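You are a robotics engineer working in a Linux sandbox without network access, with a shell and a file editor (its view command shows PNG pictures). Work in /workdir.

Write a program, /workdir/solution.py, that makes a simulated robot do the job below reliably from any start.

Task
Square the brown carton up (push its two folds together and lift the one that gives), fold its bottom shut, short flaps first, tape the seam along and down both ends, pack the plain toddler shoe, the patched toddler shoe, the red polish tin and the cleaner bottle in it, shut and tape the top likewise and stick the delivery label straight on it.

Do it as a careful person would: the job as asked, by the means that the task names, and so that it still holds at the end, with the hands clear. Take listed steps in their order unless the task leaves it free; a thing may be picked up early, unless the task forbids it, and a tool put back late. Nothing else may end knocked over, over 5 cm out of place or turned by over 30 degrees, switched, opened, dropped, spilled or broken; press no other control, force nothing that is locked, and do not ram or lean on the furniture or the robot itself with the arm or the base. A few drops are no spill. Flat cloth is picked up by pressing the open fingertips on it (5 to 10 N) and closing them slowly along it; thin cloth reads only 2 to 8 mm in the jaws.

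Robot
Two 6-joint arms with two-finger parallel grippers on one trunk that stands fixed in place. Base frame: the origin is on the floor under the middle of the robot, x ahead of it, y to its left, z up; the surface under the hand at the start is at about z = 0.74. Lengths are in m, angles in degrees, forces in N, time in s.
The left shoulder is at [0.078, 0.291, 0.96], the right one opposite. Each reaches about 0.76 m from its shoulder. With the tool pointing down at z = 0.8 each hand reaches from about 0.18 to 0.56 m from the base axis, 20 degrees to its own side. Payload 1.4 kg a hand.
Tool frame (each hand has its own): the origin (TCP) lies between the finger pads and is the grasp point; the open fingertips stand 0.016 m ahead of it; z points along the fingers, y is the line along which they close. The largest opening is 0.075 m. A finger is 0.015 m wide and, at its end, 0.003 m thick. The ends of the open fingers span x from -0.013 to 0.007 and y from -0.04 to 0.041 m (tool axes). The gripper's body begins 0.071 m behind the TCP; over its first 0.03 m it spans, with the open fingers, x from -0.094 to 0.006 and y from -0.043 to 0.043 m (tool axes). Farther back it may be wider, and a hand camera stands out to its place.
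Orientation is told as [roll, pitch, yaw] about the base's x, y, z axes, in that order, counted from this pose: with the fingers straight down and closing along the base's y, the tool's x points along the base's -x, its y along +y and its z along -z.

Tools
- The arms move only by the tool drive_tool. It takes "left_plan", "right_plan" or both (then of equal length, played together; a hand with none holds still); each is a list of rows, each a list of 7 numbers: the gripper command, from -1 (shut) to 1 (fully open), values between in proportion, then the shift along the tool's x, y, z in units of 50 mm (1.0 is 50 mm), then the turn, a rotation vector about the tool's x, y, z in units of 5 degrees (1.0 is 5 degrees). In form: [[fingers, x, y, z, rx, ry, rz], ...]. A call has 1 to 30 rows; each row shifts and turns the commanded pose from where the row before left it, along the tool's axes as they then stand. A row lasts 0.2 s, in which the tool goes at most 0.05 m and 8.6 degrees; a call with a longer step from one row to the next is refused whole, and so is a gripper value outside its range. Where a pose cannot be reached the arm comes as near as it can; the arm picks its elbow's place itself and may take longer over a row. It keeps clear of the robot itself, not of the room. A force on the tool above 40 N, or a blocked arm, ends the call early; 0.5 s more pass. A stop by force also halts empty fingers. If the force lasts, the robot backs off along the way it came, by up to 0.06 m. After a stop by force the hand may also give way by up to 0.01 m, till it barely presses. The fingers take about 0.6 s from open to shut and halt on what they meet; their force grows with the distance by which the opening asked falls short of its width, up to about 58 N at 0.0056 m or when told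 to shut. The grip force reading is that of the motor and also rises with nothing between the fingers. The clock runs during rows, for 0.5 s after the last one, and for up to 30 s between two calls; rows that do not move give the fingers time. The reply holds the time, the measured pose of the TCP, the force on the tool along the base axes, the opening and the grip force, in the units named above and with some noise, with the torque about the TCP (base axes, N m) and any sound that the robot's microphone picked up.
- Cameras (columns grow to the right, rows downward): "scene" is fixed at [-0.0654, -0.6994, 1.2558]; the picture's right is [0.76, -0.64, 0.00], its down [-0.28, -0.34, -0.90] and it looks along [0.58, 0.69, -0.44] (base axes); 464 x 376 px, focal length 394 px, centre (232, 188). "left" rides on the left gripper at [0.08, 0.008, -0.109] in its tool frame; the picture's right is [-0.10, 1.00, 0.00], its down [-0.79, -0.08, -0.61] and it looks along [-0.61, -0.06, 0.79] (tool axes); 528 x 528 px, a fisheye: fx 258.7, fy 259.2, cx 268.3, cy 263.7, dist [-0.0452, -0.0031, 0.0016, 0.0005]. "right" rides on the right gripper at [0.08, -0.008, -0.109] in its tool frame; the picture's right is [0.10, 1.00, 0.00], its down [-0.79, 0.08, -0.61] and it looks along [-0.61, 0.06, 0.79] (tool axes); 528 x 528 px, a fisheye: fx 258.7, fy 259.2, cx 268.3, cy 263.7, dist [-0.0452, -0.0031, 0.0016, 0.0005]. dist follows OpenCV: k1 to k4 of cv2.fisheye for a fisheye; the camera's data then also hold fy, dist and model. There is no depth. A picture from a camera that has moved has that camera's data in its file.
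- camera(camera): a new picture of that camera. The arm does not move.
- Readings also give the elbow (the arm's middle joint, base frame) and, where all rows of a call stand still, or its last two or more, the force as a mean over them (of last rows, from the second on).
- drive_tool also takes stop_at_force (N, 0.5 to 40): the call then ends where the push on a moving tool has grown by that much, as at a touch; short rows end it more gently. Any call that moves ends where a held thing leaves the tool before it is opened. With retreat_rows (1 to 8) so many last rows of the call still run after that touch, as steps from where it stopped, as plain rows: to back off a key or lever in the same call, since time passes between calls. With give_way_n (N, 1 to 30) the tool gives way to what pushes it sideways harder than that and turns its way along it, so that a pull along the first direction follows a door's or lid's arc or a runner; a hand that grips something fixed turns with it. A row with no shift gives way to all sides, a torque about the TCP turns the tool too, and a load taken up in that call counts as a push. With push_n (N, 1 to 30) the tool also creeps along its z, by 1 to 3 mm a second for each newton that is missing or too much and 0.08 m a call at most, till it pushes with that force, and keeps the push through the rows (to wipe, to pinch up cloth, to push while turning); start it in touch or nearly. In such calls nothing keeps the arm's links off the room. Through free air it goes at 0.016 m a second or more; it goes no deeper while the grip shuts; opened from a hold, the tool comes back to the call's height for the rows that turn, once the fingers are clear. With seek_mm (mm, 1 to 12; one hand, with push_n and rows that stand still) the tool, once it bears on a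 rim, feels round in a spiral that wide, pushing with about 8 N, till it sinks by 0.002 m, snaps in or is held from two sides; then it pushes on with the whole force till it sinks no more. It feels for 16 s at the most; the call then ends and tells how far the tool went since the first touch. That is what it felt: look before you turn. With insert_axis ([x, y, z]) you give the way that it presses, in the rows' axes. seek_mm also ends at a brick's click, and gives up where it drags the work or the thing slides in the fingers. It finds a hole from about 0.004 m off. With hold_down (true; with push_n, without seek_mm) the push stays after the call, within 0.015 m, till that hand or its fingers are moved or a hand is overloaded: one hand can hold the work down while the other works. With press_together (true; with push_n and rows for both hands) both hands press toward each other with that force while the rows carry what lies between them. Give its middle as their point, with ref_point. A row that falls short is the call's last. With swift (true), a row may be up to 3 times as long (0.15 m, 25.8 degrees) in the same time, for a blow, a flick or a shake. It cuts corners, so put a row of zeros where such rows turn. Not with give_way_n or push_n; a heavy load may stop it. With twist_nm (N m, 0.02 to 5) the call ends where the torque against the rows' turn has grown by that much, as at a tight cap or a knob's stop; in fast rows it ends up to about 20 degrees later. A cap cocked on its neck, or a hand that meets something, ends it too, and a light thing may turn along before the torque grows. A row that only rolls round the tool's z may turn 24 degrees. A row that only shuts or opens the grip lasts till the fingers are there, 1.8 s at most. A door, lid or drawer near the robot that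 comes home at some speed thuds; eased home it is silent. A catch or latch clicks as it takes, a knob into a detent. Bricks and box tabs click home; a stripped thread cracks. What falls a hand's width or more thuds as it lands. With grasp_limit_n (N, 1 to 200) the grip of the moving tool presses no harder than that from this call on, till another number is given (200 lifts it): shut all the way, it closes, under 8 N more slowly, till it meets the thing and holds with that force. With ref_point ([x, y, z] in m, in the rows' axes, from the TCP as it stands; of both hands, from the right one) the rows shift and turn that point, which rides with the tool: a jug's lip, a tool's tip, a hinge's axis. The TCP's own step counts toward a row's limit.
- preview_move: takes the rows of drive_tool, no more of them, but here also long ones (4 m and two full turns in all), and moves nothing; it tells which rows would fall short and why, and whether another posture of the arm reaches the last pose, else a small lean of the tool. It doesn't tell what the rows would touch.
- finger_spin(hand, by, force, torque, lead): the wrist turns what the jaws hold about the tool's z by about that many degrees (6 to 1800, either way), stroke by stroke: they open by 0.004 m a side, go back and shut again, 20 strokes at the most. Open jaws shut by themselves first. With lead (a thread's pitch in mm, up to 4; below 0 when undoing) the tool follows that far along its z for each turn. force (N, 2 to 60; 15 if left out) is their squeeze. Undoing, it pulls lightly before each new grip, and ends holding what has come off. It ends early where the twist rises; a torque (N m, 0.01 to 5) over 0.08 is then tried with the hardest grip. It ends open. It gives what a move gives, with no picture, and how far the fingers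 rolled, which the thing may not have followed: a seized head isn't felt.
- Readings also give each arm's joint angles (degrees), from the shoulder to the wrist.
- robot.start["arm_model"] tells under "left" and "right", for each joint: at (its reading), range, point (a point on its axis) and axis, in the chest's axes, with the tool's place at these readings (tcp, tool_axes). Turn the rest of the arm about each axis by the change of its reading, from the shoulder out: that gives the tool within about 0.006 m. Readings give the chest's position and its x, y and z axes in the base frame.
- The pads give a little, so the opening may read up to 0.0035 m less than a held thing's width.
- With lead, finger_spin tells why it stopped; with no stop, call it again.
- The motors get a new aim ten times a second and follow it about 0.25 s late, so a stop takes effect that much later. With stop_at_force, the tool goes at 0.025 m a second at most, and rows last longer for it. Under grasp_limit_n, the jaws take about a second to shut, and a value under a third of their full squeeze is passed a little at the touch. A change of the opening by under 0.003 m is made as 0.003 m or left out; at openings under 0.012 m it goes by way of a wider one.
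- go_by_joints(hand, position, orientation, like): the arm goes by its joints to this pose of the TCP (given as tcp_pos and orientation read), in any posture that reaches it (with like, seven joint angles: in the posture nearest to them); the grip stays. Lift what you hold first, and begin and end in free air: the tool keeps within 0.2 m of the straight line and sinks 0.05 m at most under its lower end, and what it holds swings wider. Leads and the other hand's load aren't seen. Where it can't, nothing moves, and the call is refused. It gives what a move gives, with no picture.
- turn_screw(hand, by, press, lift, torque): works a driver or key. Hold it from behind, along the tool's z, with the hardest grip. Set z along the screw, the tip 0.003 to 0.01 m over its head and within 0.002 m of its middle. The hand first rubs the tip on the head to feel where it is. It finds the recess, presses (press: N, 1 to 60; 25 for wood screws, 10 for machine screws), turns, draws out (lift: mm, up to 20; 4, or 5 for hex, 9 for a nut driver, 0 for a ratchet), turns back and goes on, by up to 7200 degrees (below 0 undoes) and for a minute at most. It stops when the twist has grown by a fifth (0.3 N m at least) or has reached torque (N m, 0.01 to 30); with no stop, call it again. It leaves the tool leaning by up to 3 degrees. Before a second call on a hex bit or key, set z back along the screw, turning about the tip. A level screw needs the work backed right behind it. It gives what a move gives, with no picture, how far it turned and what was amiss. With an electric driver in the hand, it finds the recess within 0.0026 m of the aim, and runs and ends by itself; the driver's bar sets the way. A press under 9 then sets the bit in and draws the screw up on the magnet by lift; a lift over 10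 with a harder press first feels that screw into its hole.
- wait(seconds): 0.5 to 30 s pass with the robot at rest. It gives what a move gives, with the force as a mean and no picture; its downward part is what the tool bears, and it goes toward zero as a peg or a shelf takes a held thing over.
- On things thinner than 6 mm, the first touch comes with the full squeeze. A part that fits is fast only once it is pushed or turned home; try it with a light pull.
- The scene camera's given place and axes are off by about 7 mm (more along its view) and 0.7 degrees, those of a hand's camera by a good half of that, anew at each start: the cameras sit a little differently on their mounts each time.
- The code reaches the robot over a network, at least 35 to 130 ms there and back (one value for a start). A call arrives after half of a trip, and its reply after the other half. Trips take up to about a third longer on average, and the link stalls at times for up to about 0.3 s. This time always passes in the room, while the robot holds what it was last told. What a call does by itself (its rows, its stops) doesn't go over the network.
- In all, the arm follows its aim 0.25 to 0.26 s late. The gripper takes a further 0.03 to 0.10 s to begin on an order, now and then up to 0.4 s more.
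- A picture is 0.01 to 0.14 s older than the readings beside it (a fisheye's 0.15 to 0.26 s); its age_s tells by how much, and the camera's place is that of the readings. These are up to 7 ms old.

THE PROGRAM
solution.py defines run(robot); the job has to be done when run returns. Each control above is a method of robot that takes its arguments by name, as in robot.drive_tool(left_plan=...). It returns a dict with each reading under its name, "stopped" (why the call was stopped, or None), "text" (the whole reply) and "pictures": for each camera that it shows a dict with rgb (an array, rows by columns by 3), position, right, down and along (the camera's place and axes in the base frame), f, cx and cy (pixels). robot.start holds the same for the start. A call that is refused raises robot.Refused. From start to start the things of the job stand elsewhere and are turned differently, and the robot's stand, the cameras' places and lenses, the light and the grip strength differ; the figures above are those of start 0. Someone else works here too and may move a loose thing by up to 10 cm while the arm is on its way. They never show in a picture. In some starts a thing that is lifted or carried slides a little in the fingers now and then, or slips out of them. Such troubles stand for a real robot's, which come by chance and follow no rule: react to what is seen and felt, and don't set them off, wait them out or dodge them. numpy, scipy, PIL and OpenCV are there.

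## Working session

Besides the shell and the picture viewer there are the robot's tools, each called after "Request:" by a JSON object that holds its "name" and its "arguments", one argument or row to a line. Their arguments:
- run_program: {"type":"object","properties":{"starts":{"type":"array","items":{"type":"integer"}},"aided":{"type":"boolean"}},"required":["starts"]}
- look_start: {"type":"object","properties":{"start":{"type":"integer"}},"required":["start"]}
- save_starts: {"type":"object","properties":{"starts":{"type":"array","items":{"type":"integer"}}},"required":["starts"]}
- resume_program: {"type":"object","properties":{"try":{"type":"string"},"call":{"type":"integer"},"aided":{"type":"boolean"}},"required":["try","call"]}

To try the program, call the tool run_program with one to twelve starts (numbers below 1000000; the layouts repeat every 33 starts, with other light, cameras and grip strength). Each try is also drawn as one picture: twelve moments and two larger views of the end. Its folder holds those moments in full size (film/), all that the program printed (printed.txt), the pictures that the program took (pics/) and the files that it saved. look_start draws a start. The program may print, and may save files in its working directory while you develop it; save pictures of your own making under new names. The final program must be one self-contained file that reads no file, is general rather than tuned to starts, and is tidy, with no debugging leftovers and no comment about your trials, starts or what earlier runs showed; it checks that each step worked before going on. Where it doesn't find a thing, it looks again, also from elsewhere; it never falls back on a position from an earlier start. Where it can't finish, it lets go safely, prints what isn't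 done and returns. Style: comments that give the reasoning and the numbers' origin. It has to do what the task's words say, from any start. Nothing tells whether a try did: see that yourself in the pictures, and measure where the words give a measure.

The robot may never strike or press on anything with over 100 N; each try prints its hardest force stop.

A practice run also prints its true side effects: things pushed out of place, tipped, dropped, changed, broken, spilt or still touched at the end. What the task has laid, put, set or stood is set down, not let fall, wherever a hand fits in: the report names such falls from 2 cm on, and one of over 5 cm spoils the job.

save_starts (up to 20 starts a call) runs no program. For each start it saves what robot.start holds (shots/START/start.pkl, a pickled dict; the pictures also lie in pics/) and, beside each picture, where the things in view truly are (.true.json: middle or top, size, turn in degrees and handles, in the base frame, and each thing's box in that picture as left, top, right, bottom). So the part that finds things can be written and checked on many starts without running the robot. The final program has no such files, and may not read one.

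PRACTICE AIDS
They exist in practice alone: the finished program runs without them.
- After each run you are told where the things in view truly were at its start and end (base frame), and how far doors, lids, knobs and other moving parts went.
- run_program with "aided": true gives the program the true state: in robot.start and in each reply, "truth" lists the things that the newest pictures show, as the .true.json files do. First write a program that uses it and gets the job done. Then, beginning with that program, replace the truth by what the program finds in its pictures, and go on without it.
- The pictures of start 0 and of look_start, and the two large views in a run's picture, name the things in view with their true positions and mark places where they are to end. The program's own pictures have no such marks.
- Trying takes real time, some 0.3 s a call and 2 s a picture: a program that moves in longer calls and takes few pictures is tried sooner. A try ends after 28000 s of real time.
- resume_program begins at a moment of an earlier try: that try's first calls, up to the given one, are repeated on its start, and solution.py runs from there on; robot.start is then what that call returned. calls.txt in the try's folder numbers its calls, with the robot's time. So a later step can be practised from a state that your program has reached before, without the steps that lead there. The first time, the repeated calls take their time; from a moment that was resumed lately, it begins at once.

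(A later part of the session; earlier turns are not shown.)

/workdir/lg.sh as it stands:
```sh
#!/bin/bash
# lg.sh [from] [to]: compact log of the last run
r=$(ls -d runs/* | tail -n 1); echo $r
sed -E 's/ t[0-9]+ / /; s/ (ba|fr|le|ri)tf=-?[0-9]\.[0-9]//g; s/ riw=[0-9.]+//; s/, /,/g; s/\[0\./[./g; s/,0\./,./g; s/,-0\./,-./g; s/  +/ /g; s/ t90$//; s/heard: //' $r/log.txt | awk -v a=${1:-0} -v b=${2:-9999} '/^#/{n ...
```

```bash
cd /workdir && cat src/stages.py && cat src/exp.py
```

```text
def level(c, hd):
    return Pose((c[0], c[1], TABLE_Z), rot_z(hd))


def tipped(p, r, corner=FINGERTIP):
    return Pose(p - r @ corner, r)


def margin(hand, poses):
    return min(joint_margin(hand, p.p, p.r) for p in poses)


def carton_block(rig, box, height):
    rig.blocks["carton"] = (box @ Pose((0, 0, height / 2)), vec(0.124, 0.089, height / 2))


def parked(h):
    return tool_pose(h, vec(-10, -10, 75, 70, 90, 0))


RAMP_END, EDGE_END = vec(-0.008, 0, 0.016), vec(0.001, 0, 0.016)


def fold_short(spy, rig, box, hinge_z, deep=150):
    s, g = box.r[:, 0], -box.r[:, 1]
    n = {h: -SIDE[h] * s for h in HANDS}
    hinge = {h: box.at((0.12 * SIDE[h], -0.008, hinge_z)) for h in HANDS}

    def at(h, a, skew, push=0.0):
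        lean = np.interp(a, [0, 15, 30, 60, 90, 120, 135, 150, 165], [12, 14, 18, 27, 30, 27, 23, 17, 8])
        r = flap_axes(n[h], lean, np.interp(a, [0, 30, 60, 90, 150], [40, 40, 33, 24, 18])) @ rot_z(skew)
        corner = RAMP_END + (EDGE_END - RAMP_END) * np.interp(a, [100, 125], [0, 1])
        pose = on_flap(hinge[h], n[h], r, a, np.interp(a, [90, 120], [0.064, 0.058]), np.interp(a, [0, 15, 30], [0.010, 0.006, 0]), corner)
        return pose.pressing(push * (n[h] * cs(a)[0] - UP * cs(a)[1]))

    def angle(h):
        d = rig.pose(h).at(EDGE_END) - hinge[h]
        return math.degrees(math.atan2(d @ n[h], d[2])) + 4
    skew = {h: max((0, 10, 20, 30, -10), key=lambda k: min(12, margin(h, [at(h, a, k) for a in (0, 60, 90, 150)]))) for h in HANDS}
    log("skew", skew)
    rig.fingers(left=0, right=0)
    carton_block(rig, box, hinge_z + 0.09)
    for h in HANDS: rig.travel(h, at(h, 0, skew[h]).shifted(-0.03 * n[h] + 0.01 * UP))
    rig.settle(*HANDS, times=1)
    for part in (((0, 0), (15, 0), (30, 1)), ((45, 2), (60, 3), (75, 3), (90, 3)), ((105, 3), (120, 3), (135, 3)), ((deep - 5, 3),)):
        rig.move(speed=0.03, rest=2, **{h: [at(h, a, skew[h], push) for a, push in part] for h in HANDS})
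        log("   angles", [round(angle(h)) for h in HANDS])
    aim = {h: deep - 5 for h in HANDS}
    for _ in range(3):
        short = deep - np.mean([angle(h) for h in HANDS])
        if short < 1.5: break
        aim = {h: aim[h] + min(short, 6) for h in HANDS}
        rig.move(speed=0.03, rest=2, **{h: at(h, aim[h], skew[h], 3) for h in HANDS})
        log("   angles", [round(angle(h)) for h in HANDS])
    spy.wait(seconds=15)
    rig.move(speed=0.06, **{h: [at(h, a, skew[h]) for a in (135, 120, 105, 90, 70)] + [at(h, 45, skew[h]).shifted(0.065 * UP - 0.05 * n[h])] for h in HANDS})


def shift_carton(spy, rig, box, to, height):
    def grip(b, ahead):
        return b @ Pose((0, 0.086, height - 0.022), tool_axes(vec(-cs(ahead)[1], 0, -cs(ahead)[0]), vec(1, 0, 0)))
    ahead = max((0, 10, 20, 30, -10), key=lambda k: min(12, margin("right", [grip(b, k).shifted(z * UP) for b in (box, to) for z in (0, 0.05)])))
    log("shift", ahead, margin("right", [grip(b, ahead).shifted(z * UP) for b in (box, to) for z in (0, 0.05)]))
    carton_block(rig, box, height); rig.fingers(right=0.05)
    rig.travel("right", grip(box, ahead).shifted(0.05 * UP)); rig.move(speed=0.08, right=grip(box, ahead)); rig.settle("right", times=1); rig.fingers(right=0)
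    rig.move(speed=0.05, spin=20, right=[grip(box, ahead).shifted(0.005 * UP), grip(to, ahead).shifted(0.005 * UP)]); rig.settle("right", times=1)
    rig.move(speed=0.05, right=grip(to, ahead)); rig.fingers(right=0.04); rig.move(speed=0.08, right=grip(to, ahead).shifted(0.05 * UP))
    carton_block(rig, to, height)


def hold_axes(box, lean=48):
    return box.r @ tool_axes(vec(-cs(lean)[1], 0, -cs(lean)[0]), vec(1, 0, 0))


def hold_pose(box, top, up=0.0, push=0.0):
    return tipped(box.at((0.015, 0, top + up)), hold_axes(box), EDGE_END).pressing(-push * UP)


def fold_long(spy, rig, box, hinge_z):
    s, f = box.r[:, 0], box.r[:, 1]

    def at(h, a, out=0.0, push=0.0, along=0.024):
        n = f * SIDE[h]
        if h == "left":
            r, corner = hold_axes(box, np.interp(a, [20, 80], [56, 48])), EDGE_END
        else:
            r, corner = lean_axes(-s, n, -10, np.interp(a, [0, 90], [24, 18]), -10), RAMP_END
        hinge = box.at((np.interp(a, [0, 25, 70], [-0.015, -0.003, 0.018] if h == 'left' else [0.003, 0.003, -along - 0.008]), -0.085 * SIDE[h], hinge_z))
        pose = on_flap(hinge, n, r, a, 0.066, np.interp(a, [0, 30, 90], [0.01, 0.002, -0.002]) + out, corner)
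        return pose.pressing(push * (n * cs(a)[0] - UP * cs(a)[1]))
    log("long margins", {h: [round(margin(h, [at(h, a)])) for a in (0, 45, 90)] for h in HANDS}, [round(gap_between(*[hand_balls(h, at(h, a), 0) for h in HANDS]), 3) for a in (0,45,90)])
    carton_block(rig, box, hinge_z + 0.086)
    for h in HANDS: rig.travel(h, at(h, 0, 0.025))
    rig.move(speed=0.08, **{h: at(h, 0, 0.012) for h in HANDS}); rig.settle(*HANDS, times=1)
    for part in (((0, 0), (15, 2), (30, 3)), ((45, 4), (60, 5), (75, 6), (90, 7))):
        rig.move(speed=0.03, rest=2, **{h: [at(h, a, 0, push) for a, push in part] for h in HANDS})
    top = hinge_z + 0.002
    log("   tips", [np.round(1000 * (box.local(rig.pose(h).at(c)) - top * UP)) for h, c in zip(HANDS, (EDGE_END, RAMP_END))])
    rig.move(speed=0.04, right=at("right", 90, 0, 7, 0.045))
    rig.move(speed=0.04, left=hold_pose(box, top, 0.004, 3).shifted(-0.031 * f))
    rig.grip["left"] = 0.062 / 0.0375 - 1
    rig.move(speed=0.05, left=hold_pose(box, top, 0.004, 3), rest=2)
    rig.move(speed=0.04, left=hold_pose(box, top, 0, 16), rest=2)
    rig.move(speed=0.06, right=at("right", 90, 0.03, 0, 0.06))
    carton_block(rig, box, top)


GUN_BALLS = np.vstack([line_of_balls((-0.055, 0, 0), (0.07, 0, 0), 0.017), line_of_balls((0.07, 0, 0), (0.222, -0.03, 0), 0.027, 0.02),
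                       [(0.12 + 0.035 * cs(a)[0], 0.025 + 0.035 * cs(a)[1], w, 0.02) for a in range(0, 360, 40) for w in (-0.01, 0.01)]])


def take_gun(spy, rig):
    G = Pose((0.38, -0.574, 0.769), rot_z(10)); g = gun_grip(0, 0.0, w=0.002)
    rig.fingers(right=0.06)
    rig.travel("right", (G @ g).shifted(0.08 * UP)); rig.move(speed=0.08, right=G @ g); rig.fingers(right=0)
    G2 = Pose((0.385, -0.61, 0.769), rot_z(35))
    rig.move(speed=0.08, right=[(G @ g).shifted(0.025 * UP), (G2 @ g).shifted(0.025 * UP), (G2 @ g).shifted(0.001 * UP)])
    rig.fingers(right=0.06); rig.move(right=(G2 @ g).shifted(0.1 * UP))
    spy.camera(camera="right")
    t = spy.truth.get("red tape gun"); G2 = Pose(t["handles"][0], rot_z(t["yaw"])) if t and abs(t["yaw"]-35)<12 else G2
    retake_gun(spy, rig, G2)
    return G2


def retake_gun(spy, rig, G2):
    g = gun_grip(1, 0.035, w=0.0); rig.fingers(right=0.06)
    rig.travel("right", (G2 @ g).shifted(0.1 * UP)); rig.move(speed=0.08, right=(G2 @ g).shifted(0.03*UP)); rig.settle("right", times=1)
    rig.move(speed=0.08, right=G2 @ g); rig.fingers(right=0)
    rig.load["right"] = (4.5, g.local([0.11, 0.015, 0])); rig.point["right"] = g.local(ROLLER); rig.held["right"] = placed(g.inverse(), GUN_BALLS)
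    spy.camera(camera="right")
    rig.move(speed=0.1, right=(G2 @ g).shifted(0.13 * UP))


def lay_gun(spy, rig, G2):
    g = gun_grip(1, 0.035, w=0.0)
    rig.travel("right", (G2 @ g).shifted(0.13 * UP), speed=0.15); rig.move(speed=0.08, right=(G2 @ g).shifted(0.02 * UP))
    rig.load["right"] = (0, FINGERTIP); rig.point["right"] = FINGERTIP; rig.held["right"] = np.zeros((0, 4))
    rig.move(speed=0.03, right=G2 @ g, rest=2); rig.fingers(right=0.06); rig.move(right=(G2 @ g).shifted(0.1 * UP))


def tape_seam(spy, rig, box, top):
    s, f, r, wall = box.r[:, 0], box.r[:, 1], 0.0125, 0.124
    g = gun_grip(1, 0.035, w=0.0)

    def at(along, up, beta, push=(0, 0)):
        return (gun_pose(box.p, s, along, TABLE_Z + top + up, beta) @ g).pressing(push[0] * s - push[1] * UP)

    def go(*steps, speed=0.025):
        rig.move(speed=speed, spin=15, rest=1, right=[at(*step) for step in steps])
        x = box.local((rig.pose("right") @ g.inverse()).at(ROLLER)) - top * UP
        log("   ", np.round(steps[-1][:3], 3), "roller", np.round(1000 * x))
        return x[0], x[2]
    rig.travel("right", at(-wall - r - 0.035, -0.06, 102), speed=0.15); rig.settle("right", times=1); spy.camera(camera="right")
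    go((-wall - r, -0.06, 102), (-wall - r, -0.06, 102, (5, 0)))
    near, up = go((-wall - r, -0.02, 102, (5, -2)))
    for rise in np.arange(-0.015, 0.035, 0.005):
        along, up = go((-wall - r, rise, 102, (5, -2)))
        if along > near + 0.007: break
    along, lid = go((near + 0.018, up + 0.002, 98, (2, 1)), (near + 0.028, up - 0.002, 95, (2, 5)), (near + 0.036, up - 0.002, 92, (2, 7)))
    r2 = box.r @ tool_axes(vec(-1.25, 0.78, -1), rot_z(8) @ vec(1, 0, 0))
    side = lambda dz, push=0: tipped(box.at((0.055, -0.063, top + dz)), r2, EDGE_END).pressing(-push * UP)
    log("side margin", margin("left", [side(0), side(0.025)]))
    rig.move(speed=0.06, left=[hold_pose(box, top, 0, 6), hold_pose(box, top, 0.025)]); rig.fingers(left=0)
    rig.move(speed=0.06, left=[side(0.025), side(0.0), side(0, 14)])
    far = near + 2 * (wall + r)
    along, lid = go((-0.05, lid, 78, (2, 7)), (0.03, lid, 62, (2, 7)), (far - 0.045, lid, 50, (2, 7))); gaps(rig)
    for out in np.arange(-0.035, 0.02, 0.005):
        along, up = go((far + out, lid, 45, (1, 6)))
        if up < lid - 0.004: break
    far = along + 0.004
    go((far + 0.002, lid - 0.012, 42, (0, 4)), (far, lid - 0.02, 40, (-2, 2)), (far, lid - 0.022, 40, (-5, 2)))
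    go((far, lid - r - 0.03, 40, (-5, 2))); go((far, lid - r - 0.055, 40, (-5, 2))); gaps(rig); spy.camera(camera="scene")
    for be in (44, 50, 56): go((far, lid - r - 0.055, be, (-4, 0)))
    go((far, lid - r - 0.055, 50), (far + 0.035, lid - r - 0.05, 50)); gaps(rig)
    rig.move(speed=0.06, left=[side(0.0), side(0.03)])
    rig.travel("left", parked("left"))


def true_box(spy):
    if "Fake" in type(spy.robot).__name__: return level(*spy.expect)
    spy.camera(camera="scene")
    c, yaw, th = standing(spy)
    hd = wrap(yaw + 180)
    if "back wall" in spy.now and "brown carton" in spy.now: c = (vec(*spy.now["back wall"]["centre"]) + vec(*spy.now["brown carton"]["centre"])) / 2
    log("box", np.round(c[:2], 3), hd, th)
    return level(c, hd)
def exp(spy, rig):
    spy.expect = (0.42,-0.17), 127
    fold_long(spy, rig, true_box(spy), 0.197)
    box = true_box(spy); G2 = take_gun(spy, rig)
    tape_seam(spy, rig, box, 0.199); lay_gun(spy, rig, G2); box = true_box(spy)
    rig.fingers(left=0.075); rig.travel("left", Pose(box.at((0.19,0,0.2)), box.r@tool_axes(vec(-0.9,0,-0.6), vec(1,0,0)))); spy.camera(camera="left")
```

Request:
{"name": "resume_program", "arguments": {
  "try": "runs/047_start0",
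  "call": 105,
  "aided": true
}}

```text
start 0: the program ran to its end; ended at 433 s after 67 calls; force stops 0; side effects: none; picture: runs/048_start0/film.png
truly, at the start (base frame, m): plain toddler shoe middle [0.385, 0.166, 0.761], turned -88.0 degrees; brown carton inside top [0.426, -0.129, 0.828], turned -95.0 degrees; patched toddler shoe middle [0.385, 0.074, 0.761], turned -91.0 degrees; red polish tin middle [0.431, 0.267, 0.752], turned 167.0 degrees; cleaner bottle middle [0.687, 0.007, 0.784], turned 69.0 degrees; delivery label middle [0.565, 0.185, 0.815], turned -90.0 degrees; brown carton left bottom flap middle [0.384, -0.089, 0.749], turned to 0.0 degrees (shut 90.0, open 0.0); brown carton front bottom flap middle [0.377, -0.124, 0.742], turned to 0.0 degrees (shut 90.0, open 0.0); brown carton left wall middle [0.479, -0.098, 0.749], turned to 2.0 degrees (shut 90.0, open 0.0); brown carton back bottom flap middle [0.361, -0.293, 0.752], turned to 0.0 degrees (shut 90.0, open 0.0); brown carton right bottom flap middle [0.362, -0.328, 0.745], turned to -0.0 degrees (shut 90.0, open 0.0); label feeder middle [0.591, 0.185, 0.777], turned -90.0 degrees; brown carton back wall middle [0.459, -0.302, 0.752], turned to 178.0 degrees (shut 90.0, open 0.0); brown carton left top flap middle [0.573, -0.107, 0.749], turned to 0.0 degrees (shut 90.0, open 0.0); brown carton right wall middle [0.456, -0.337, 0.745], turned to 2.0 degrees (shut 90.0, open 0.0); brown carton front top flap middle [0.574, -0.142, 0.742], turned to 0.0 degrees (shut 90.0, open 0.0)
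truly, at the end (base frame, m): brown carton middle [0.385, -0.234, 0.881], turned -41.0 degrees; plain toddler shoe middle [0.385, 0.166, 0.761], turned -88.0 degrees; patched toddler shoe middle [0.385, 0.074, 0.761], turned -91.0 degrees; red polish tin middle [0.431, 0.267, 0.752], turned 167.0 degrees; cleaner bottle middle [0.687, 0.007, 0.784], turned 69.0 degrees; delivery label middle [0.565, 0.185, 0.815], turned -90.0 degrees; brown carton left wall middle [0.346, -0.087, 0.881], turned to 92.1 degrees (shut 90.0, open 0.0); brown carton left bottom flap middle [0.38, -0.114, 0.931], turned to 93.5 degrees (shut 90.0, open 0.0); red tape gun middle [0.459, -0.55, 0.769], turned 36.0 degrees; brown carton left top flap middle [0.347, -0.088, 0.787], turned to 1.2 degrees (shut 90.0, open 0.0); brown carton back bottom flap middle [0.465, -0.131, 0.937], turned to 89.9 degrees (shut 90.0, open 0.0); cone of thread middle [0.475, -0.76, 0.796], turned -90.0 degrees; brown carton front bottom flap middle [0.413, -0.202, 0.937], turned to 90.2 degrees (shut 90.0, open 0.0); brown carton back wall middle [0.493, -0.099, 0.881], turned to 87.9 degrees (shut 90.0, open 0.0); brown carton back top flap middle [0.493, -0.098, 0.783], turned to -0.1 degrees (shut 90.0, open 0.0); brown carton front top flap middle [0.385, -0.233, 0.783], turned to 1.7 degrees (shut 90.0, open 0.0)
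truly, parts that move: brown carton left bottom flap turns from 90 (shut) to 0 (open) degrees: 0 at the start, 0 to 153.4 on the way, 93.5 at the end; brown carton front bottom flap turns from 90 (shut) to 0 (open) degrees: 0 at the start, -1.5 to 90.3 on the way, 90.2 at the end; brown carton left wall turns from 90 (shut) to 0 (open) degrees: 2 at the start, 2 to 92.1 on the way, 92.1 at the end; brown carton back bottom flap turns from 90 (shut) to 0 (open) degrees: 0 at the start, -1.4 to 90.1 on the way, 89.9 at the end; brown carton right bottom flap turns from 90 (shut) to 0 (open) degrees: -0 at the start, -0 to 147 on the way, 89.9 at the end; brown carton back wall turns from 90 (shut) to 0 (open) degrees: 178 at the start, 87.9 to 178 on the way, 87.9 at the end; brown carton left top flap turns from 90 (shut) to 0 (open) degrees: 0 at the start, 0 to 1.3 on the way, 1.2 at the end; brown carton right wall turns from 90 (shut) to 0 (open) degrees: 2 at the start, 2 to 92.1 on the way, 92.1 at the end
```

```bash
cd /workdir && cat src/rig.py src/expbase.py
```

```text
class Trouble(Exception):
    """A step did not work out."""


class Pose:
    """A place and axes in the base frame; for a hand also the force that it is to press with there."""

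    def __init__(self, p, r=np.eye(3), push=(0, 0, 0)):
        self.p, self.r, self.push = np.array(p, float), np.array(r, float), np.array(push, float)

    def __matmul__(self, other):
        return Pose(self.at(other.p), self.r @ other.r, self.push)

    def at(self, local):
        return np.asarray(local, float) @ self.r.T + self.p

    def local(self, points):
        return (np.asarray(points, float) - self.p) @ self.r

    def inverse(self):
        return Pose(-self.r.T @ self.p, self.r.T)

    def shifted(self, by):
        return Pose(self.p + by, self.r, self.push)

    def pressing(self, push):
        return Pose(self.p, self.r, push)

    def toward(self, other, share):
        turn = Rotation.from_rotvec(np.radians(turn_between(self.r, other.r)) * share).as_matrix()
        return Pose(self.p + (other.p - self.p) * share, self.r @ turn, self.push + (other.push - self.push) * share)


def tool_pose(hand, q):
    points, r = arm_frames(hand, q)
    return Pose(points[-1], r)


def give_under(hand, q, point, force):
    """Degrees by which each joint yields to a force on a point (tool frame) of the hand."""
    here = tool_pose(hand, q).at(point)
    levers = [(tool_pose(hand, q + 0.01 * step).at(point) - here) / math.radians(0.01) for step in np.eye(6)]
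    return np.degrees(np.array(levers) @ force / JOINT_STIFFNESS)


def find_way(start, end, free):
    """Joint postures from start to end with free straight legs between them: two random trees, then short cuts."""
    if free(start, end):
        return [start, end]
    chance = np.random.default_rng(0)
    trees = [[[start]], [[end]]]  # each branch is the way from its root
    for turn in range(600):
        mine, theirs = trees[turn % 2], trees[1 - turn % 2]
        shares = chance.dirichlet((1, 1, 1))
        aim = shares @ [start, end, RAISED] + chance.normal(size=6) * (5 + turn / 15)
        aim = np.clip(aim, JOINT_LO + vec(6, 6, 30, 6, 6, 6), JOINT_HI - 6)
        branch = min(mine, key=lambda way: np.abs((way[-1] - aim) * SWEEP).sum())
        aim = branch[-1] + (aim - branch[-1]) * chance.uniform(0.2, 1)
        if not free(branch[-1], aim):
            continue
        mine.append(branch + [aim])
        for facing in sorted(theirs, key=lambda way: np.abs((way[-1] - aim) * SWEEP).sum())[:2]:
            if free(aim, facing[-1]):
                way = (mine[-1] + facing[::-1])[::-1 if turn % 2 else 1]
                short = [0]
                while short[-1] < len(way) - 1:
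                    short.append(next(i for i in range(len(way) - 1, short[-1], -1)
                                      if i == short[-1] + 1 or free(way[short[-1]], way[i])))
                return [way[i] for i in short]
    return None


OTHER = {"left": "right", "right": "left"}
SWEEP = np.radians(vec(0.55, 0.55, 0.45, 0.28, 0.2, 0.12))  # m that the hand goes, at most, for a degree of each joint
RAISED = vec(0, 0, 60, 60, 90, 0)  # a posture with the hand high over the table
JOINT_STIFFNESS = vec(300, 1000, 1000, 13, 16, 11)  # N m / rad: torque readings over the joints' lag
FINGERTIP = vec(-0.004, 0, 0.016)


class Rig:
    """Moves the hands through true poses: the joints' offsets and their give are taken out on the way."""

    def __init__(self, robot):
        self.robot = robot
        self.reply = robot.start
        self.offset = {h: np.zeros(6) for h in HANDS}
        self.trim = {h: np.zeros(6) for h in HANDS}
        self.aim = {h: self.read_pose(h) for h in HANDS}
        self.goal = dict(self.aim)
        self.grip = {h: 1.0 for h in HANDS}
        self.load = {h: (0.0, FINGERTIP) for h in HANDS}  # the weight in the hand, and its middle
        self.point = {h: FINGERTIP for h in HANDS}  # where a push is applied
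        self.held = {h: np.zeros((0, 4)) for h in HANDS}  # the shape of what the hand holds, as balls
        self.blocks = {"table": (Pose((0.5, 0, TABLE_Z - 0.1)), vec(2, 2, 0.1)),  # what travel keeps clear of
                       "stand": (Pose((-0.06, 0, 0.78)), vec(0.2, 0.45, 0.1))}

    def read_pose(self, hand):
        return Pose(self.reply[hand + "_tcp_pos"], from_rpy(self.reply[hand + "_orientation"]))

    def joints(self, hand):
        """The joint readings; the pose reading has more digits, so it is used where it can be."""
        read = self.read_pose(hand)
        q = joints_for(hand, read.p, read.r)
        return np.delete(self.reply[hand + "_joint angles"], 2) if q is None else q

    def pose(self, hand):
        """Where the hand truly is."""
        return tool_pose(hand, self.joints(hand) + self.offset[hand])

    def force(self, hand):
        return np.array(self.reply.get(hand + "_mean force", self.reply[hand + "_ft_force"]), float)

    def opening(self, hand):
        return self.reply[hand + "_opening"]

    def _command(self, hand, goal):
        q = joints_for(hand, goal.p, goal.r)
        if q is not None:
            weight, middle = self.load[hand]
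            lead = self.trim[hand] - self.offset[hand]
            if weight:
                lead = lead + give_under(hand, q, middle, weight * UP)
            if goal.push.any():
                lead = lead + give_under(hand, q, self.point[hand], goal.push)
            q = q + lead
        over = 90.0 if q is None else max(np.max(JOINT_LO + 0.3 - q), np.max(q - JOINT_HI + 0.3))
        if over > 8:
            raise Trouble(f"the {hand} hand cannot reach {np.round(goal.p, 3)} {q}")
        command = tool_pose(hand, q)
        if over > 0:
            # A few degrees beyond a wrist stop: keep the TCP's place and give up that much of the turn.
            for _ in range(6):
                held = tool_pose(hand, np.clip(q, JOINT_LO + 0.3, JOINT_HI - 0.3))
                near = joints_for(hand, command.p, held.r)
                q = q if near is None else near
            self.over = max(getattr(self, "over", 0), over)
            return tool_pose(hand, np.clip(q, JOINT_LO + 0.3, JOINT_HI - 0.3))
        return command

    def move(self, speed=0.15, spin=35.0, rest=0, **named):
        """Drive one hand or both through lists of poses, in step; other names go to drive_tool.

        Returns why the move was stopped, or None.
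        """
        paths = {h: named.pop(h) for h in HANDS if h in named}
        paths = {h: [self.goal[h]] + ([p] if isinstance(p, Pose) else list(p)) for h, p in paths.items()}
        legs = max(len(p) for p in paths.values()) - 1
        for path in paths.values():
            path += [path[-1]] * (legs + 1 - len(path))
        seconds = [max(max(np.linalg.norm(p[i + 1].p - p[i].p) / speed,
                           np.linalg.norm(turn_between(p[i].r, p[i + 1].r)) / spin,
                           np.linalg.norm(p[i + 1].push - p[i].push) / 10.0) for p in paths.values()) + 1e-6
                   for i in range(legs)]
        clock = np.concatenate([[0], np.cumsum(seconds)])
        places = np.interp(np.linspace(0, clock[-1], int(clock[-1] / 0.2) + 2)[1:], clock, np.arange(legs + 1))
        legs_at = np.minimum(places.astype(int), legs - 1)
        aims = {h: [self._command(h, path[i].toward(path[i + 1], s - i)) for i, s in zip(legs_at, places)]
                for h, path in paths.items()}
        for h, path in paths.items():
            aims[h] += [aims[h][-1]] * rest
            self.goal[h] = path[-1]
        return self._play(aims, named)

    def _play(self, aims, options):
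        # A row may go 50 mm and 8.6 degrees; longer ones are split, for both hands alike.
        rows = {h: [] for h in aims}
        for i in range(len(next(iter(aims.values())))):
            pairs = {h: (steps[i - 1] if i else self.aim[h], steps[i]) for h, steps in aims.items()}
            parts = 1 + int(max(max(np.linalg.norm(b.p - a.p) / 0.049, np.linalg.norm(turn_between(a.r, b.r)) / 8.4)
                                for a, b in pairs.values()))
            for h, (a, b) in pairs.items():
                rows[h] += [a.toward(b, (k + 1) / parts) for k in range(parts)]
        for first in range(0, len(next(iter(rows.values()))), 30):
            plans = {}
            for h, steps in rows.items():
                plans[h + "_plan"] = []
                for step in steps[first:first + 30]:
                    was = self.aim[h]
                    plans[h + "_plan"].append([self.grip[h], *(was.local(step.p) / 0.05).tolist(),
                                               *(turn_between(was.r, step.r) / 5).tolist()])
                    self.aim[h] = step
            self.reply = self.robot.drive_tool(**plans, **options)
            why = self.reply["stopped"] or ("fell short" if "short" in self.reply["text"] else None)
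            if why:
                # The controller has taken the places that both hands got to as their new aims.
                self.aim = {h: self.read_pose(h) for h in HANDS}
                self.goal.update({h: self.pose(h) for h in aims})
                return why
        return None

    def swing(self, **goals):
        """Free travel, straight in joint space, so that no joint passes its stop on the way."""
        paths = {}
        for h, goal in goals.items():
            self.trim[h] = np.zeros(6)
            now = self.goal[h]
            q0, q1 = joints_for(h, now.p, now.r), joints_for(h, goal.p, goal.r)
            if q1 is None:
                raise Trouble(f"the {h} hand cannot reach {np.round(goal.p, 3)}")
            paths[h] = [tool_pose(h, q0 + (q1 - q0) * s) for s in np.linspace(0, 1, 13)[1:]]
        return self.move(speed=0.21, spin=38.0, **paths)

    def balls(self, hand, q=None):
        q = joints_for(hand, self.goal[hand].p, self.goal[hand].r) if q is None else q
        return balls_at(hand, q, (self.grip[hand] + 1) * 0.0375, self.held[hand])

    def travel(self, hand, goal, room=0.03, speed=0.21):
        """Free travel by the joints, round the known things and the other arm."""
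        other = self.balls(OTHER[hand])

        def gaps(q):
            balls = self.balls(hand, q)
            return balls[0, :3], vec(gap_between(balls, other), *(gap_to_block(balls, *b) for b in self.blocks.values()))

        def clear(q):
            # Near either end less room will do, but it has to grow with the distance from there.
            tip, have = gaps(q)
            need = [gap - 0.003 + 0.3 * np.linalg.norm(tip - place) for place, gap in at_ends]
            return np.all(have >= np.minimum(room, np.min(need, axis=0)))

        def free(a, b):
            shares = np.linspace(0, 1, 2 + int(np.abs((b - a) * SWEEP).sum() / 0.02))[1:]
            return all(clear(a + (b - a) * k) for k in shares[np.argsort(abs(shares - 0.5))])

        self.trim[hand] = np.zeros(6)
        ends = [joints_for(hand, pose.p, pose.r) for pose in (self.goal[hand], goal)]
        if ends[1] is None:
            raise Trouble(f"the {hand} hand cannot reach {np.round(goal.p, 3)}")
        at_ends = [gaps(q) for q in ends]
        way = find_way(*ends, free)
        if way is None:
            raise Trouble(f"the {hand} hand finds no free way to {np.round(goal.p, 3)}")
        poses = [tool_pose(hand, a + (b - a) * k) for a, b in zip(way, way[1:])
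                 for k in np.linspace(0, 1, 2 + int(np.abs(b - a).max() / 5))[1:]]
        return self.move(speed=speed, spin=speed * 180, **{hand: poses})

    def settle(self, *hands, times=2):
        """In free air: lead the joints by what friction and sag have left them short of the goal."""
        for _ in range(times):
            for h in hands:
                miss = joints_for(h, self.goal[h].p, self.goal[h].r) - self.joints(h) - self.offset[h]
                self.trim[h] = np.clip(self.trim[h] + 0.8 * miss, -4, 4)
            self.move(**{h: self.goal[h] for h in hands})

    def fingers(self, rows=3, **named):
        """Set the openings (in m; 0 shuts) of one hand or both."""
        aims = {}
        for h in HANDS:
            if h in named:
                self.grip[h] = float(np.clip(named.pop(h) / 0.0375 - 1, -1, 1))
                aims[h] = [self.aim[h]] * rows
        return self._play(aims, named)
def pointing(hand_yaw, lean_dir, lean, ahead=0):
    """fingers down at yaw, then the hand's body leans toward lean_dir by lean degrees"""
    return rot(np.cross(UP, lean_dir), lean) @ rot_z(hand_yaw) @ rot([0, 1, 0], -ahead) @ FINGERS_DOWN
def tip(p, R): return Pose(np.array(p) - 0.016 * R[:, 2] + 0.004 * R[:, 0], R)
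def start0(robot):
    spy = Spy(robot); rig = Rig(spy); spy.rig = rig
    rig.offset = {"left": vec(0.2, 0.2, 0.2, 1.0, -0.33, -0.35), "right": vec(0.07, 0.1, 0.3, 1.9, 1.38, -1.2)}
    rig.goal = {h: rig.pose(h) for h in HANDS}
    if RESUME:
        spy.n = RESUME[0]; rig.__dict__.update(unflat(pickle.loads(RESUME[1]))); spy.truth = {**rig.__dict__.pop('_truth', {}), **spy.truth}
    return spy, rig
def run(robot):
    spy, rig = start0(robot); rig.over = 0
    try: exp(spy, rig)
    except Trouble as t: log("TROUBLE", t)
    if rig.over: log("OVER", round(rig.over, 1))
def cs(a): return math.cos(math.radians(a)), math.sin(math.radians(a))
def carton_frame(spy):
    c = spy.truth["inside"]; e = vec(*cs(c["yaw"]), 0); f = np.cross(UP, e)
    mid = vec(c["top"][0], c["top"][1], 0.74) + 0.049*f
    return mid, e, f
ROLLER = vec(0.235, -0.035, 0)
def gun_pose(c, s, along, z, beta):
    u = -(s * cs(beta)[0] + UP * cs(beta)[1]); v = -(s * cs(beta)[1] - UP * cs(beta)[0])
    R = np.column_stack([u, v, np.cross(u, v)])
    return Pose(vec(c[0], c[1], 0) + s * along + UP * z - R @ ROLLER, R)
def gun_grip(flip, u0, gamma=0, w=0.0):
    z = vec(cs(gamma)[1], 0, -cs(gamma)[0]); x = vec(cs(gamma)[0], 0, cs(gamma)[1]) * (1 if flip else -1)
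    return Pose((u0, 0, w), tool_axes(z, x))
L,W=.24,.17
def corners(c,yaw,th):
    e=vec(*cs(yaw),0); g=vec(*cs(yaw+th),0); c=vec(c[0],c[1],0)
    A=c-L/2*e-W/2*g
    return A,A+L*e,A+L*e+W*g,A+W*g,e,g
def pinch(p,along,tilt,flip=-1):
    z=-UP*cs(tilt)[0]+along*cs(tilt)[1]
    return Pose(p,tool_axes(z,along*flip))
def standing(spy):
    c=spy.truth["brown carton"]; th=spy.now.get("left wall",spy.now.get("right wall"))["now"]
    return vec(*c["centre"][:2],0)+W/2*vec(*cs(c["yaw"]+th),0), c["yaw"], th
def touch(rig, h, way, dist, N=8):
    rig.move(speed=0.008, stop_at_force=N, **{h: rig.goal[h].shifted(way*dist)})
    log("touch", h, rig.pose(h).at(FINGERTIP))
def poke(p, inward, lean, ahead=0):
    """closed fingertips: lowest corner on p, body leaning away from inward"""
    z = -UP*cs(lean)[0] + inward*cs(lean)[1]
    R = tool_axes(z, -np.cross(UP, inward)*np.sign(np.cross(UP, inward)[0])) @ rot([0,1,0], -ahead)
    return Pose(p - R@FINGERTIP + UP*0.003*abs(cs(lean)[1]), R)
def wall_grip(hand, tau, toe, cam):
    """tool axes in the box frame (x forward, y left, z up): tau off the wall normal, toe below the horizontal"""
    n = vec(0,-SIDE[hand],0); t = vec(cs(toe)[0],0,-cs(toe)[1])
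    return tool_axes(n*cs(tau)[0]+t*cs(tau)[1], n*cam)
GRIPS = {"left": (35, 28, -1), "right": (45, 10, 1)}
def on_wall(hand, box, at, gap=0.0, N=0.0, grips=GRIPS):
    tau, toe, cam = grips[hand]; R = wall_grip(hand, tau, toe, cam)
    corner = vec(0.001 if cam > 0 else -0.008, 0, 0.016)
    return (box @ Pose(vec(at[0], (0.124+gap)*SIDE[hand], at[1]) - R@corner, R)).pressing(-N*SIDE[hand]*box.r[:,1])
def quarter(spy, rig, box, at, c1, yaw1, half, N=6):
    """box: level frame at the walls' middle; half: (forward, down) extents"""
    rig.fingers(left=0.06, right=0.06)
    rig.swing(**{h: on_wall(h, box, at, 0.04).shifted(0.10*UP) for h in HANDS})
    rig.move(speed=0.1, **{h: on_wall(h, box, at, 0.025) for h in HANDS}); rig.settle(*HANDS, times=1)
    rig.move(speed=0.03, rest=2, **{h: [on_wall(h, box, at), on_wall(h, box, at, 0, N)] for h in HANDS})
    spy.camera(camera="scene")
    yaw0 = heading(box.r[:,0]); path = []
    for s, lift in [(0, 0.015)]+[(s, 0.015) for s in np.linspace(0, 1, 10)[1:]]+[(1, 0.0)]:
        a = 90*s; p = box.p + (vec(*c1, 0)-box.p)*s
        p[2] = 0.74 + half[0]*cs(a)[1] + half[1]*cs(a)[0] + lift
        path.append(Pose(p, rot_z(yaw0+(yaw1-yaw0)*s) @ rot([0,1,0], a)))
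    for part in (path[:6], path[6:11], path[11:]):
        rig.move(speed=0.06, spin=25, rest=2, **{h: [on_wall(h, b, at, 0, N) for b in part] for h in HANDS})
        spy.camera(camera="scene")
    rig.move(speed=0.04, **{h: [on_wall(h, path[-1], at), on_wall(h, path[-1], at, 0.04)] for h in HANDS})
    spy.camera(camera="scene")
def flap_pinch(box, skew, cam, side=0.0, bend=0.0, depth=0.014):
    """box: x = tube axis away from the pinched end, z toward the pinched flap"""
    z = vec(cs(skew)[0], cs(skew)[1], 0); R = tool_axes(z, vec(0,cam,0))
    hinge = Pose((-0.0555, side, 0.087), rot([0,1,0], bend))
    return box @ hinge @ Pose((-0.085+depth, 0, 0), R)
def stand_up(spy, rig, box, c1, yaw1):
    h = "right"; G = lambda b, bend, depth=0.014: flap_pinch(b, -8, -1, 0, bend, depth)
    P0 = flap_pinch(box, -8, -1, 0, 0); P0 = Pose(P0.p, G(box, 15).r)
    rig.fingers(right=0.05)
    rig.swing(right=Pose(P0.at([0,0,-0.045]), P0.r).shifted(0.08*UP)); rig.move(right=Pose(P0.at([0,0,-0.045]), P0.r)); rig.settle(h, times=1)
    rig.move(speed=0.06, right=P0); rig.fingers(right=0)
    rig.load[h] = (1.3, FINGERTIP)
    yaw0 = heading(box.r[:,0]); edge = vec(0.1405, 0, -0.089)
    p0 = box.at(edge); p1 = vec(*c1, 0.74) - rot_z(yaw1)@vec(0.089,0,0)
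    def at(a, s, lift):
        R = rot_z(yaw0+(yaw1-yaw0)*s) @ rot([0,1,0], a)
        return Pose(p0+(p1-p0)*s+lift*UP-R@edge, R)
    steps = [(8,0,0,15),(25,0.2,0,15),(42,0.55,0.005,10),(56,0.9,0.015,3),(56,1,0.015,0),(58,1,0,0),(70,1,0,-4),(80,1,0,-9),(90,1,0,-15)]
    for a, s, lift, bend in steps:
        P = G(at(a, s, lift), bend)
        if a >= 70: P = Pose(G(at(a, s, lift), 0).p, P.r)
        if a == 80: rig.fingers(right=0.012); rig.load[h] = (0, FINGERTIP)
        rig.move(speed=0.08, spin=25, right=P, rest=1)
    rig.fingers(right=0.04); rig.move(speed=0.08, right=Pose(P.at([0,0,-0.05]), P.r))
def on_flap(hinge, n, R, ang, r, gap=0.0, corner=vec(-0.008,0,0.016)):
    """tip corner on a flap's outer face; n: inward normal of its wall"""
    d = UP*cs(ang)[0]+n*cs(ang)[1]; out = UP*cs(ang)[1]-n*cs(ang)[0]
    return Pose(hinge+r*d+(0.004+gap)*out-R@corner, R)
def flap_axes(n, lean, ahead, cam=-1):
    g = np.cross(UP, n); g *= np.sign(g[0])
    t = -UP*cs(ahead)[0]+g*cs(ahead)[1]
    return tool_axes(t*cs(lean)[0]+n*cs(lean)[1], n*cam)
def lean_axes(e, g, le, lg, roll):
    """fingers down, pointing le toward e and lg toward g; ramp (-x) faces g turned by roll"""
    z = unit(-UP + e*math.tan(math.radians(le)) + g*math.tan(math.radians(lg)))
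    return tool_axes(z, -(rot_z(roll)@g))
def box_now(spy):
    c = spy.truth["brown carton"]; s = -vec(*cs(c["yaw"]), 0)
    a, b = spy.truth["left wall"]["centre"], spy.truth["right wall"]["centre"]
    return vec(*c["centre"][:2], 0) + 0.0865*np.cross(s, UP), s
def gaps(rig):
    log("   gap", round(gap_between(*[hand_balls(h, rig.goal[h], 0.06) for h in HANDS]), 3))
def tape(spy, rig, top, d, held=False):
    c, s = box_now(spy); r = 0.0125; f = np.cross(UP, s)
    R = tool_axes(-UP*cs(40)[0]-s*cs(40)[1], s)
    P = lambda al, dz, N=0: Pose(c+al*s+(top+dz)*UP-R@vec(0.001,0,0.016), R).pressing(-N*UP)
    g = gun_grip(1, 0.035, w=0.0); rig.point["right"] = g.local(ROLLER)
    def T(al, z, beta, push=(0,0)): return (gun_pose(c, s, al, top+z, beta) @ g).shifted(-d).pressing(push[0]*s-push[1]*UP)
    def go(*a, **k):
        rig.move(speed=0.025, spin=15, right=T(*a), **k); x = (rig.pose("right") @ g.inverse()).at(ROLLER)+d-c
        log("   ", np.round(a[:3],3), np.round(a[3:],1), "roller", np.round(1000*vec(x@s, x@f, x[2]-top)))
    rig.move(right=[T(-0.17, 0.0, 102), T(-0.16,-0.055,102)])
    go(-0.124-r,-0.055,102); go(-0.124-r,-0.055,102,(4.5,0)); go(-0.124-r,-0.015,102,(4.5,-2)); go(-0.124-r,-0.002,102,(4,-1))
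    go(-0.133,0.007,100,(4,2)); go(-0.122,r,97,(2,5)); go(-0.10,r,92,(2,7))
    R2 = tool_axes(unit(-UP-0.9*s+0.67*f), rot_z(-20)@s)
    P2 = lambda dz, N=0: Pose(c+0.04*s-0.063*f+(top+dz)*UP-R2@vec(0.001,0,0.016), R2).pressing(-N*UP)
    rig.move(speed=0.06, left=[P(0.01, 0.0, 8), P(0.01, 0.005, 0), P(0.02, 0.025, 0)]); rig.fingers(left=0)
    rig.move(speed=0.06, left=[P2(0.025), P2(0.0), P2(0, 13)])
    for al, beta in ((-0.05,78),(0.03,62),(0.10,48)): go(al,r,beta,(2,7)); gaps(rig)
    spy.camera(camera="scene")
    go(0.124, r, 42, (1, 6)); go(0.138, 0.004, 39, (0, 5)); go(0.140, -0.008, 37, (0, 3)); go(0.1365, -0.010, 37, (-5, 2))
    go(0.1365, -0.03, 37, (-5, 2)); go(0.1365, -0.055, 37, (-5, 2)); gaps(rig); spy.camera(camera="scene")
    for be in (44, 50, 56): go(0.1365, -0.055, be, (-5, 0))
    go(0.1365, -0.055, 50); go(0.17, -0.05, 50); gaps(rig)
    rig.move(speed=0.06, left=[P2(0.0), P2(0.03), P2(0.03).shifted(0.12*s-0.10*f)])
    rig.move(right=[T(0.18,0.04,55), T(0.0,0.05,70), T(-0.15,0.05,90)])
    RB = tool_axes(-s*cs(40)[0]-UP*cs(40)[1], s); rig.swing(left=Pose(c+0.22*s+(top+0.0)*UP, RB)); rig.fingers(left=0.075)
    spy.camera(camera="scene"); spy.camera(camera="left")
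```

```bash
cd /workdir && X=' cam ' ./lg.sh 105 999 | sed -E 's/ F\[[-0-9,]+\]//g; s/ lew=87.[0-9]//'
```

```text
runs/048_start0
box [ 0.428 -0.166] 128.0 87.7
long margins {'left': [22,26,29],'right': [21,21,26]} [.098,.014,.017]
#107 L[.531,-.092,1.016] o0 e[0,-1,-3] babf=-1.4 lebf=93.6 ribf=89.6 C[.357,-.216,.881] y-52
#108 R[.324,-.245,1.018] o0 e[-2,-1,-1] babf=-1.4 lebf=93.6 ribf=89.6 C[.357,-.216,.881] y-52
#109 L[.52,-.099,1.014] o0 e[-1,0,-5] R[.334,-.238,1.018] o0 e[-3,-3,-1] babf=-1.4 lebf=93.6 ribf=89.6 C[.357,-.216,.881] y-52
#110 L[.52,-.1,1.019] o0 e[-2,-1,-4] R[.336,-.237,1.019] o0 e[-2,-3,0] babf=-1.4 lebf=93.6 ribf=89.6 C[.357,-.216,.881] y-52
#111 L[.479,-.113,1.017] o0 e[17,10,4] R[.377,-.208,1.013] o0 e[-15,-10,-2] babf=20.3 frbf=17.6 lebf=93.6 lew=88.2 ribf=89.6 C[.371,-.214,.881] y-44
#112 L[.43,-.128,.96] o0 e[11,-9,16] R[.414,-.197,.96] o0 e[-19,8,7] babf=90 frbf=85.5 lebf=93.5 lew=92.1 ribf=89.8 C[.371,-.22,.881] y-43
 tips [array([ 21.,-22., 4.]),array([-14., 29., 4.])]
#113 R[.43,-.212,.959] o0 e[-16,10,7] babf=90.1 frbf=87.5 lebf=93.5 lew=92.1 ribf=89.8 C[.385,-.233,.881] y-41
#114 L[.442,-.126,.966] o0 e[5,-5,9] babf=84.5 frbf=87.4 lebf=93.5 lew=92.1 ribf=89.8 C[.385,-.233,.881] y-41
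#115 L[.425,-.144,.969] o62 e[13,-3,12] babf=77.5 frbf=87.5 lebf=93.5 lew=92.1 ribf=89.8 C[.385,-.234,.881] y-41
#116 L[.414,-.137,.958] o62 e[23,-24,32] babf=88.4 frbf=90.3 lebf=93.5 lew=92.1 ribf=90 C[.385,-.234,.881] y-41
#117 R[.455,-.232,.984] o0 e[-1,-1,0] babf=88.4 frbf=90.3 lebf=93.5 lew=92.1 ribf=90 C[.385,-.234,.881] y-41
box [ 0.439 -0.166] 139.0 92.1
#119 R[.455,-.232,.984] o60 e[-1,-1,0] babf=88.5 frbf=90.3 lebf=93.5 lew=92.1 ribf=90 C[.385,-.234,.881] y-41
#120 R[.391,-.577,.851] o60 e[1,-1,-1] babf=88.6 frbf=90.3 lebf=93.5 lew=92.1 ribf=90 C[.385,-.234,.881] y-41
#121 R[.389,-.576,.772] o60 e[-1,0,1] babf=88.6 frbf=90.3 lebf=93.5 lew=92.1 ribf=90 C[.385,-.234,.881] y-41
#122 R[.389,-.577,.771] o22 e[-1,-1,0] babf=88.6 frbf=90.3 lebf=93.5 lew=92.1 ribf=90 C[.385,-.234,.881] y-41
#123 R[.394,-.615,.773] o22 e[-1,-2,0] babf=88.7 frbf=90.3 lebf=93.5 lew=92.1 ribf=90 C[.385,-.234,.881] y-41
#124 R[.394,-.615,.773] o60 e[-1,-2,1] babf=88.7 frbf=90.3 lebf=93.5 lew=92.1 ribf=90 C[.385,-.234,.881] y-41
#125 R[.394,-.612,.87] o60 e[0,0,-2] babf=88.7 frbf=90.3 lebf=93.5 lew=92.1 ribf=90 C[.385,-.234,.881] y-41
#127 R[.394,-.613,.87] o60 e[0,0,-2] babf=88.7 frbf=90.3 lebf=93.5 lew=92.1 ribf=90 C[.385,-.234,.881] y-41
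#128 R[.423,-.599,.872] o60 e[-2,0,0] babf=88.7 frbf=90.3 lebf=93.5 lew=92.1 ribf=90 C[.385,-.234,.881] y-41
#129 R[.425,-.602,.806] o60 e[-1,-2,3] babf=88.7 frbf=90.3 lebf=93.5 lew=92.1 ribf=90 C[.385,-.234,.881] y-41
#130 R[.425,-.599,.802] o60 e[-2,-1,2] babf=88.7 frbf=90.3 lebf=93.5 lew=92.1 ribf=90 C[.385,-.234,.881] y-41
#131 R[.425,-.599,.773] o60 e[-1,-2,2] babf=88.7 frbf=90.3 lebf=93.5 lew=92.1 ribf=90 C[.385,-.234,.881] y-41
#132 R[.425,-.599,.773] o22 e[-1,-2,3] babf=88.7 frbf=90.3 lebf=93.5 lew=92.1 ribf=90 C[.385,-.234,.881] y-41
#134 R[.426,-.6,.896] o22 e[-4,-5,-8] babf=88.8 frbf=90.3 lebf=93.5 lew=92.1 ribf=90 C[.385,-.234,.881] y-41
#135 R[.65,-.385,1.054] o22 e[-2,-4,-15] babf=88.8 frbf=90.3 lebf=93.5 lew=92.1 ribf=90 C[.385,-.234,.881] y-41
#136 R[.624,-.329,1.071] o22 e[-1,-2,-11] babf=88.8 frbf=90.3 lebf=93.5 lew=92.1 ribf=90 C[.385,-.234,.881] y-41
#137 R[.623,-.328,1.074] o22 e[-2,-3,-11] babf=88.8 frbf=90.3 lebf=93.5 lew=92.1 ribf=90 C[.385,-.234,.881] y-41
#139 R[.593,-.3,1.073] o22 e[9,-10,-2] rip babf=88.8 frbf=90.3 lebf=93.5 lew=92.1 ribf=90 C[.385,-.234,.881] y-41
 [ -0.136 -0.06 102. ] roller [-125. 3. -59.]
#140 R[.593,-.3,1.114] o22 e[9,-10,-3] rip babf=88.8 frbf=90.3 lebf=93.5 lew=92.1 ribf=90 C[.385,-.234,.881] y-41
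 [ -0.136 -0.02 102. ] roller [-125. 1. -18.]
#141 R[.593,-.3,1.119] o22 e[10,-10,-3] babf=88.9 frbf=90.3 lebf=93.5 lew=92.1 ribf=90 C[.385,-.234,.881] y-41
 [ -0.136 -0.015 102. ] roller [-125. 0. -12.]
#142 R[.592,-.299,1.126] o22 e[9,-9,-1] babf=88.9 frbf=90.3 lebf=93.5 lew=92.1 ribf=90 C[.385,-.234,.881] y-41
 [ -0.136 -0.01 102. ] roller [-120. 0. -4.]
#143 R[.583,-.293,1.126] o22 e[0,-4,-6] rip babf=89.3 frbf=90.3 lebf=93.5 lew=92.1 ribf=90 C[.385,-.234,.881] y-41
 [ -0.136 -0.005 102. ] roller [-93. 8. 5.]
#144 R[.53,-.246,1.143] o22 e[0,-2,-2] rip babf=89.8 frbf=90.3 lebf=93.5 lew=92.1 ribf=90 C[.385,-.234,.881] y-41
 [-0.089 0.003 92. ] roller [-68. 6. 2.]
side margin 34.365305708947716
#145 L[.426,-.15,.984] o62 e[2,1,-1] babf=89.8 frbf=90.3 lebf=93.5 lew=92.1 ribf=90 C[.385,-.234,.881] y-41
#146 L[.426,-.15,.984] o0 e[1,1,-1] babf=89.8 frbf=90.3 lebf=93.5 lew=92.1 ribf=90 C[.385,-.234,.881] y-41
#147 L[.442,-.067,.954] o0 e[14,-17,27] babf=89.8 frbf=90.3 lebf=93.5 lew=92.1 ribf=90 C[.385,-.234,.881] y-41
#148 R[.418,-.15,1.15] o22 e[3,-4,14] rip,rip,rip babf=89.8 frbf=90.3 lebf=93.5 lew=92.1 ribf=90 C[.385,-.234,.881] y-41
#149 R[.307,-.053,1.137] o22 e[2,-4,15] rip,rip,rip,rip,rip babf=89.9 frbf=90.2 lebf=93.5 lew=92.1 ribf=90 C[.385,-.234,.881] y-41
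#150 R[.276,-.027,1.13] o22 e[1,-4,10] rip babf=89.9 frbf=90.2 lebf=93.5 lew=92.1 ribf=90 C[.385,-.234,.881] y-41
 [ 0.103 0.002 50. ] roller [115. -0. 1.]
 gap 0.1
#151 R[.26,-.012,1.12] o22 e[1,-4,5] babf=89.9 frbf=90.2 lebf=93.5 lew=92.1 ribf=90 C[.385,-.234,.881] y-41
 [ 0.113 0.001 45. ] roller [120. -0. 2.]
#152 R[.252,-.008,1.105] o22 e[-3,-3,-10] babf=89.9 frbf=90.2 lebf=93.5 lew=92.1 ribf=90 C[.385,-.234,.881] y-41
 [ 0.118 0.001 45. ] roller [134. 11. -18.]
#153 R[.234,.01,1.076] o22 e[-8,4,-13] babf=89.9 frbf=90.2 lebf=93.5 lew=92.1 ribf=90 C[.385,-.234,.881] y-41
 [ 0.138 -0.021 40. ] roller [133. 10. -26.]
#154 R[.234,.011,1.057] o22 e[-7,5,-11] babf=89.9 frbf=90.2 lebf=93.5 lew=92.1 ribf=89.9 C[.385,-.234,.881] y-41
 [ 0.138 -0.042 40. ] roller [133. 8. -45.]
#155 R[.233,.011,1.032] o22 e[-8,5,-11] babf=89.9 frbf=90.2 lebf=93.5 lew=92.1 ribf=89.9 C[.385,-.234,.881] y-41
 [ 0.138 -0.067 40. ] roller [134. 8. -69.]
 gap 0.087
#157 R[.24,.005,1.048] o22 e[-8,4,-13] babf=89.9 frbf=90.2 lebf=93.5 lew=92.1 ribf=89.9 C[.385,-.234,.881] y-41
 [ 0.138 -0.067 44. ] roller [134. 4. -62.]
#158 R[.254,-.006,1.061] o22 e[-9,5,-14] snap babf=89.9 frbf=90.2 lebf=93.5 lew=92.1 ribf=89.9 C[.385,-.234,.881] y-41
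 [ 0.138 -0.067 50. ] roller [134. -0. -61.]
#159 R[.267,-.017,1.073] o22 e[-11,7,-15] babf=89.9 frbf=90.2 lebf=93.5 lew=92.1 ribf=89.9 C[.385,-.234,.881] y-41
 [ 0.138 -0.067 56. ] roller [137. -2. -60.]
#160 R[.226,.018,1.065] o22 e[-2,-2,-15] babf=89.9 frbf=90.2 lebf=93.5 lew=92.1 ribf=89.9 C[.385,-.234,.881] y-41
 [ 0.173 -0.062 50. ] roller [175. -0. -60.]
 gap 0.103
#161 L[.442,-.069,.984] o0 e[0,1,-2] babf=89.9 frbf=90.2 lebf=93.5 lew=92.1 ribf=89.9 C[.385,-.234,.881] y-41
#162 L[.368,.355,1.184] o0 e[1,-1,2] babf=89.9 frbf=90.2 lebf=93.5 lew=92.1 ribf=89.9 C[.385,-.234,.881] y-41
#163 R[.568,-.413,1.087] o22 e[-9,-5,-11] babf=89.9 frbf=90.2 lebf=93.5 ribf=89.9 C[.385,-.234,.881] y-41
#164 R[.423,-.605,.902] o22 e[-7,-9,-3] frbf=90.2 ribf=89.9 C[.385,-.234,.881] y-41
#165 R[.422,-.604,.792] o22 e[-8,-7,-3] frbf=90.2 ribf=89.9 C[.385,-.234,.881] y-41
#166 R[.426,-.603,.775] o22 e[0,-3,3] frbf=90.2 ribf=89.9 C[.385,-.234,.881] y-41
#167 R[.425,-.602,.775] o60 e[0,-3,2] frbf=90.2 ribf=89.9 C[.385,-.234,.881] y-41
#168 R[.424,-.6,.872] o60 e[-2,-1,0] frbf=90.2 ribf=89.9 C[.385,-.234,.881] y-41
box [ 0.438 -0.168] 139.0 92.1
#170 L[.367,.355,1.185] o74 e[0,-1,4] frbf=90.2 ribf=89.9 C[.385,-.234,.881] y-41
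#171 L[.297,-.047,.944] o74 e[-1,-2,-2] babf=89.9 frbf=90.2 lebf=93.5 lew=92.1 ribf=89.9 C[.385,-.234,.881] y-41
OVER 1.4
```

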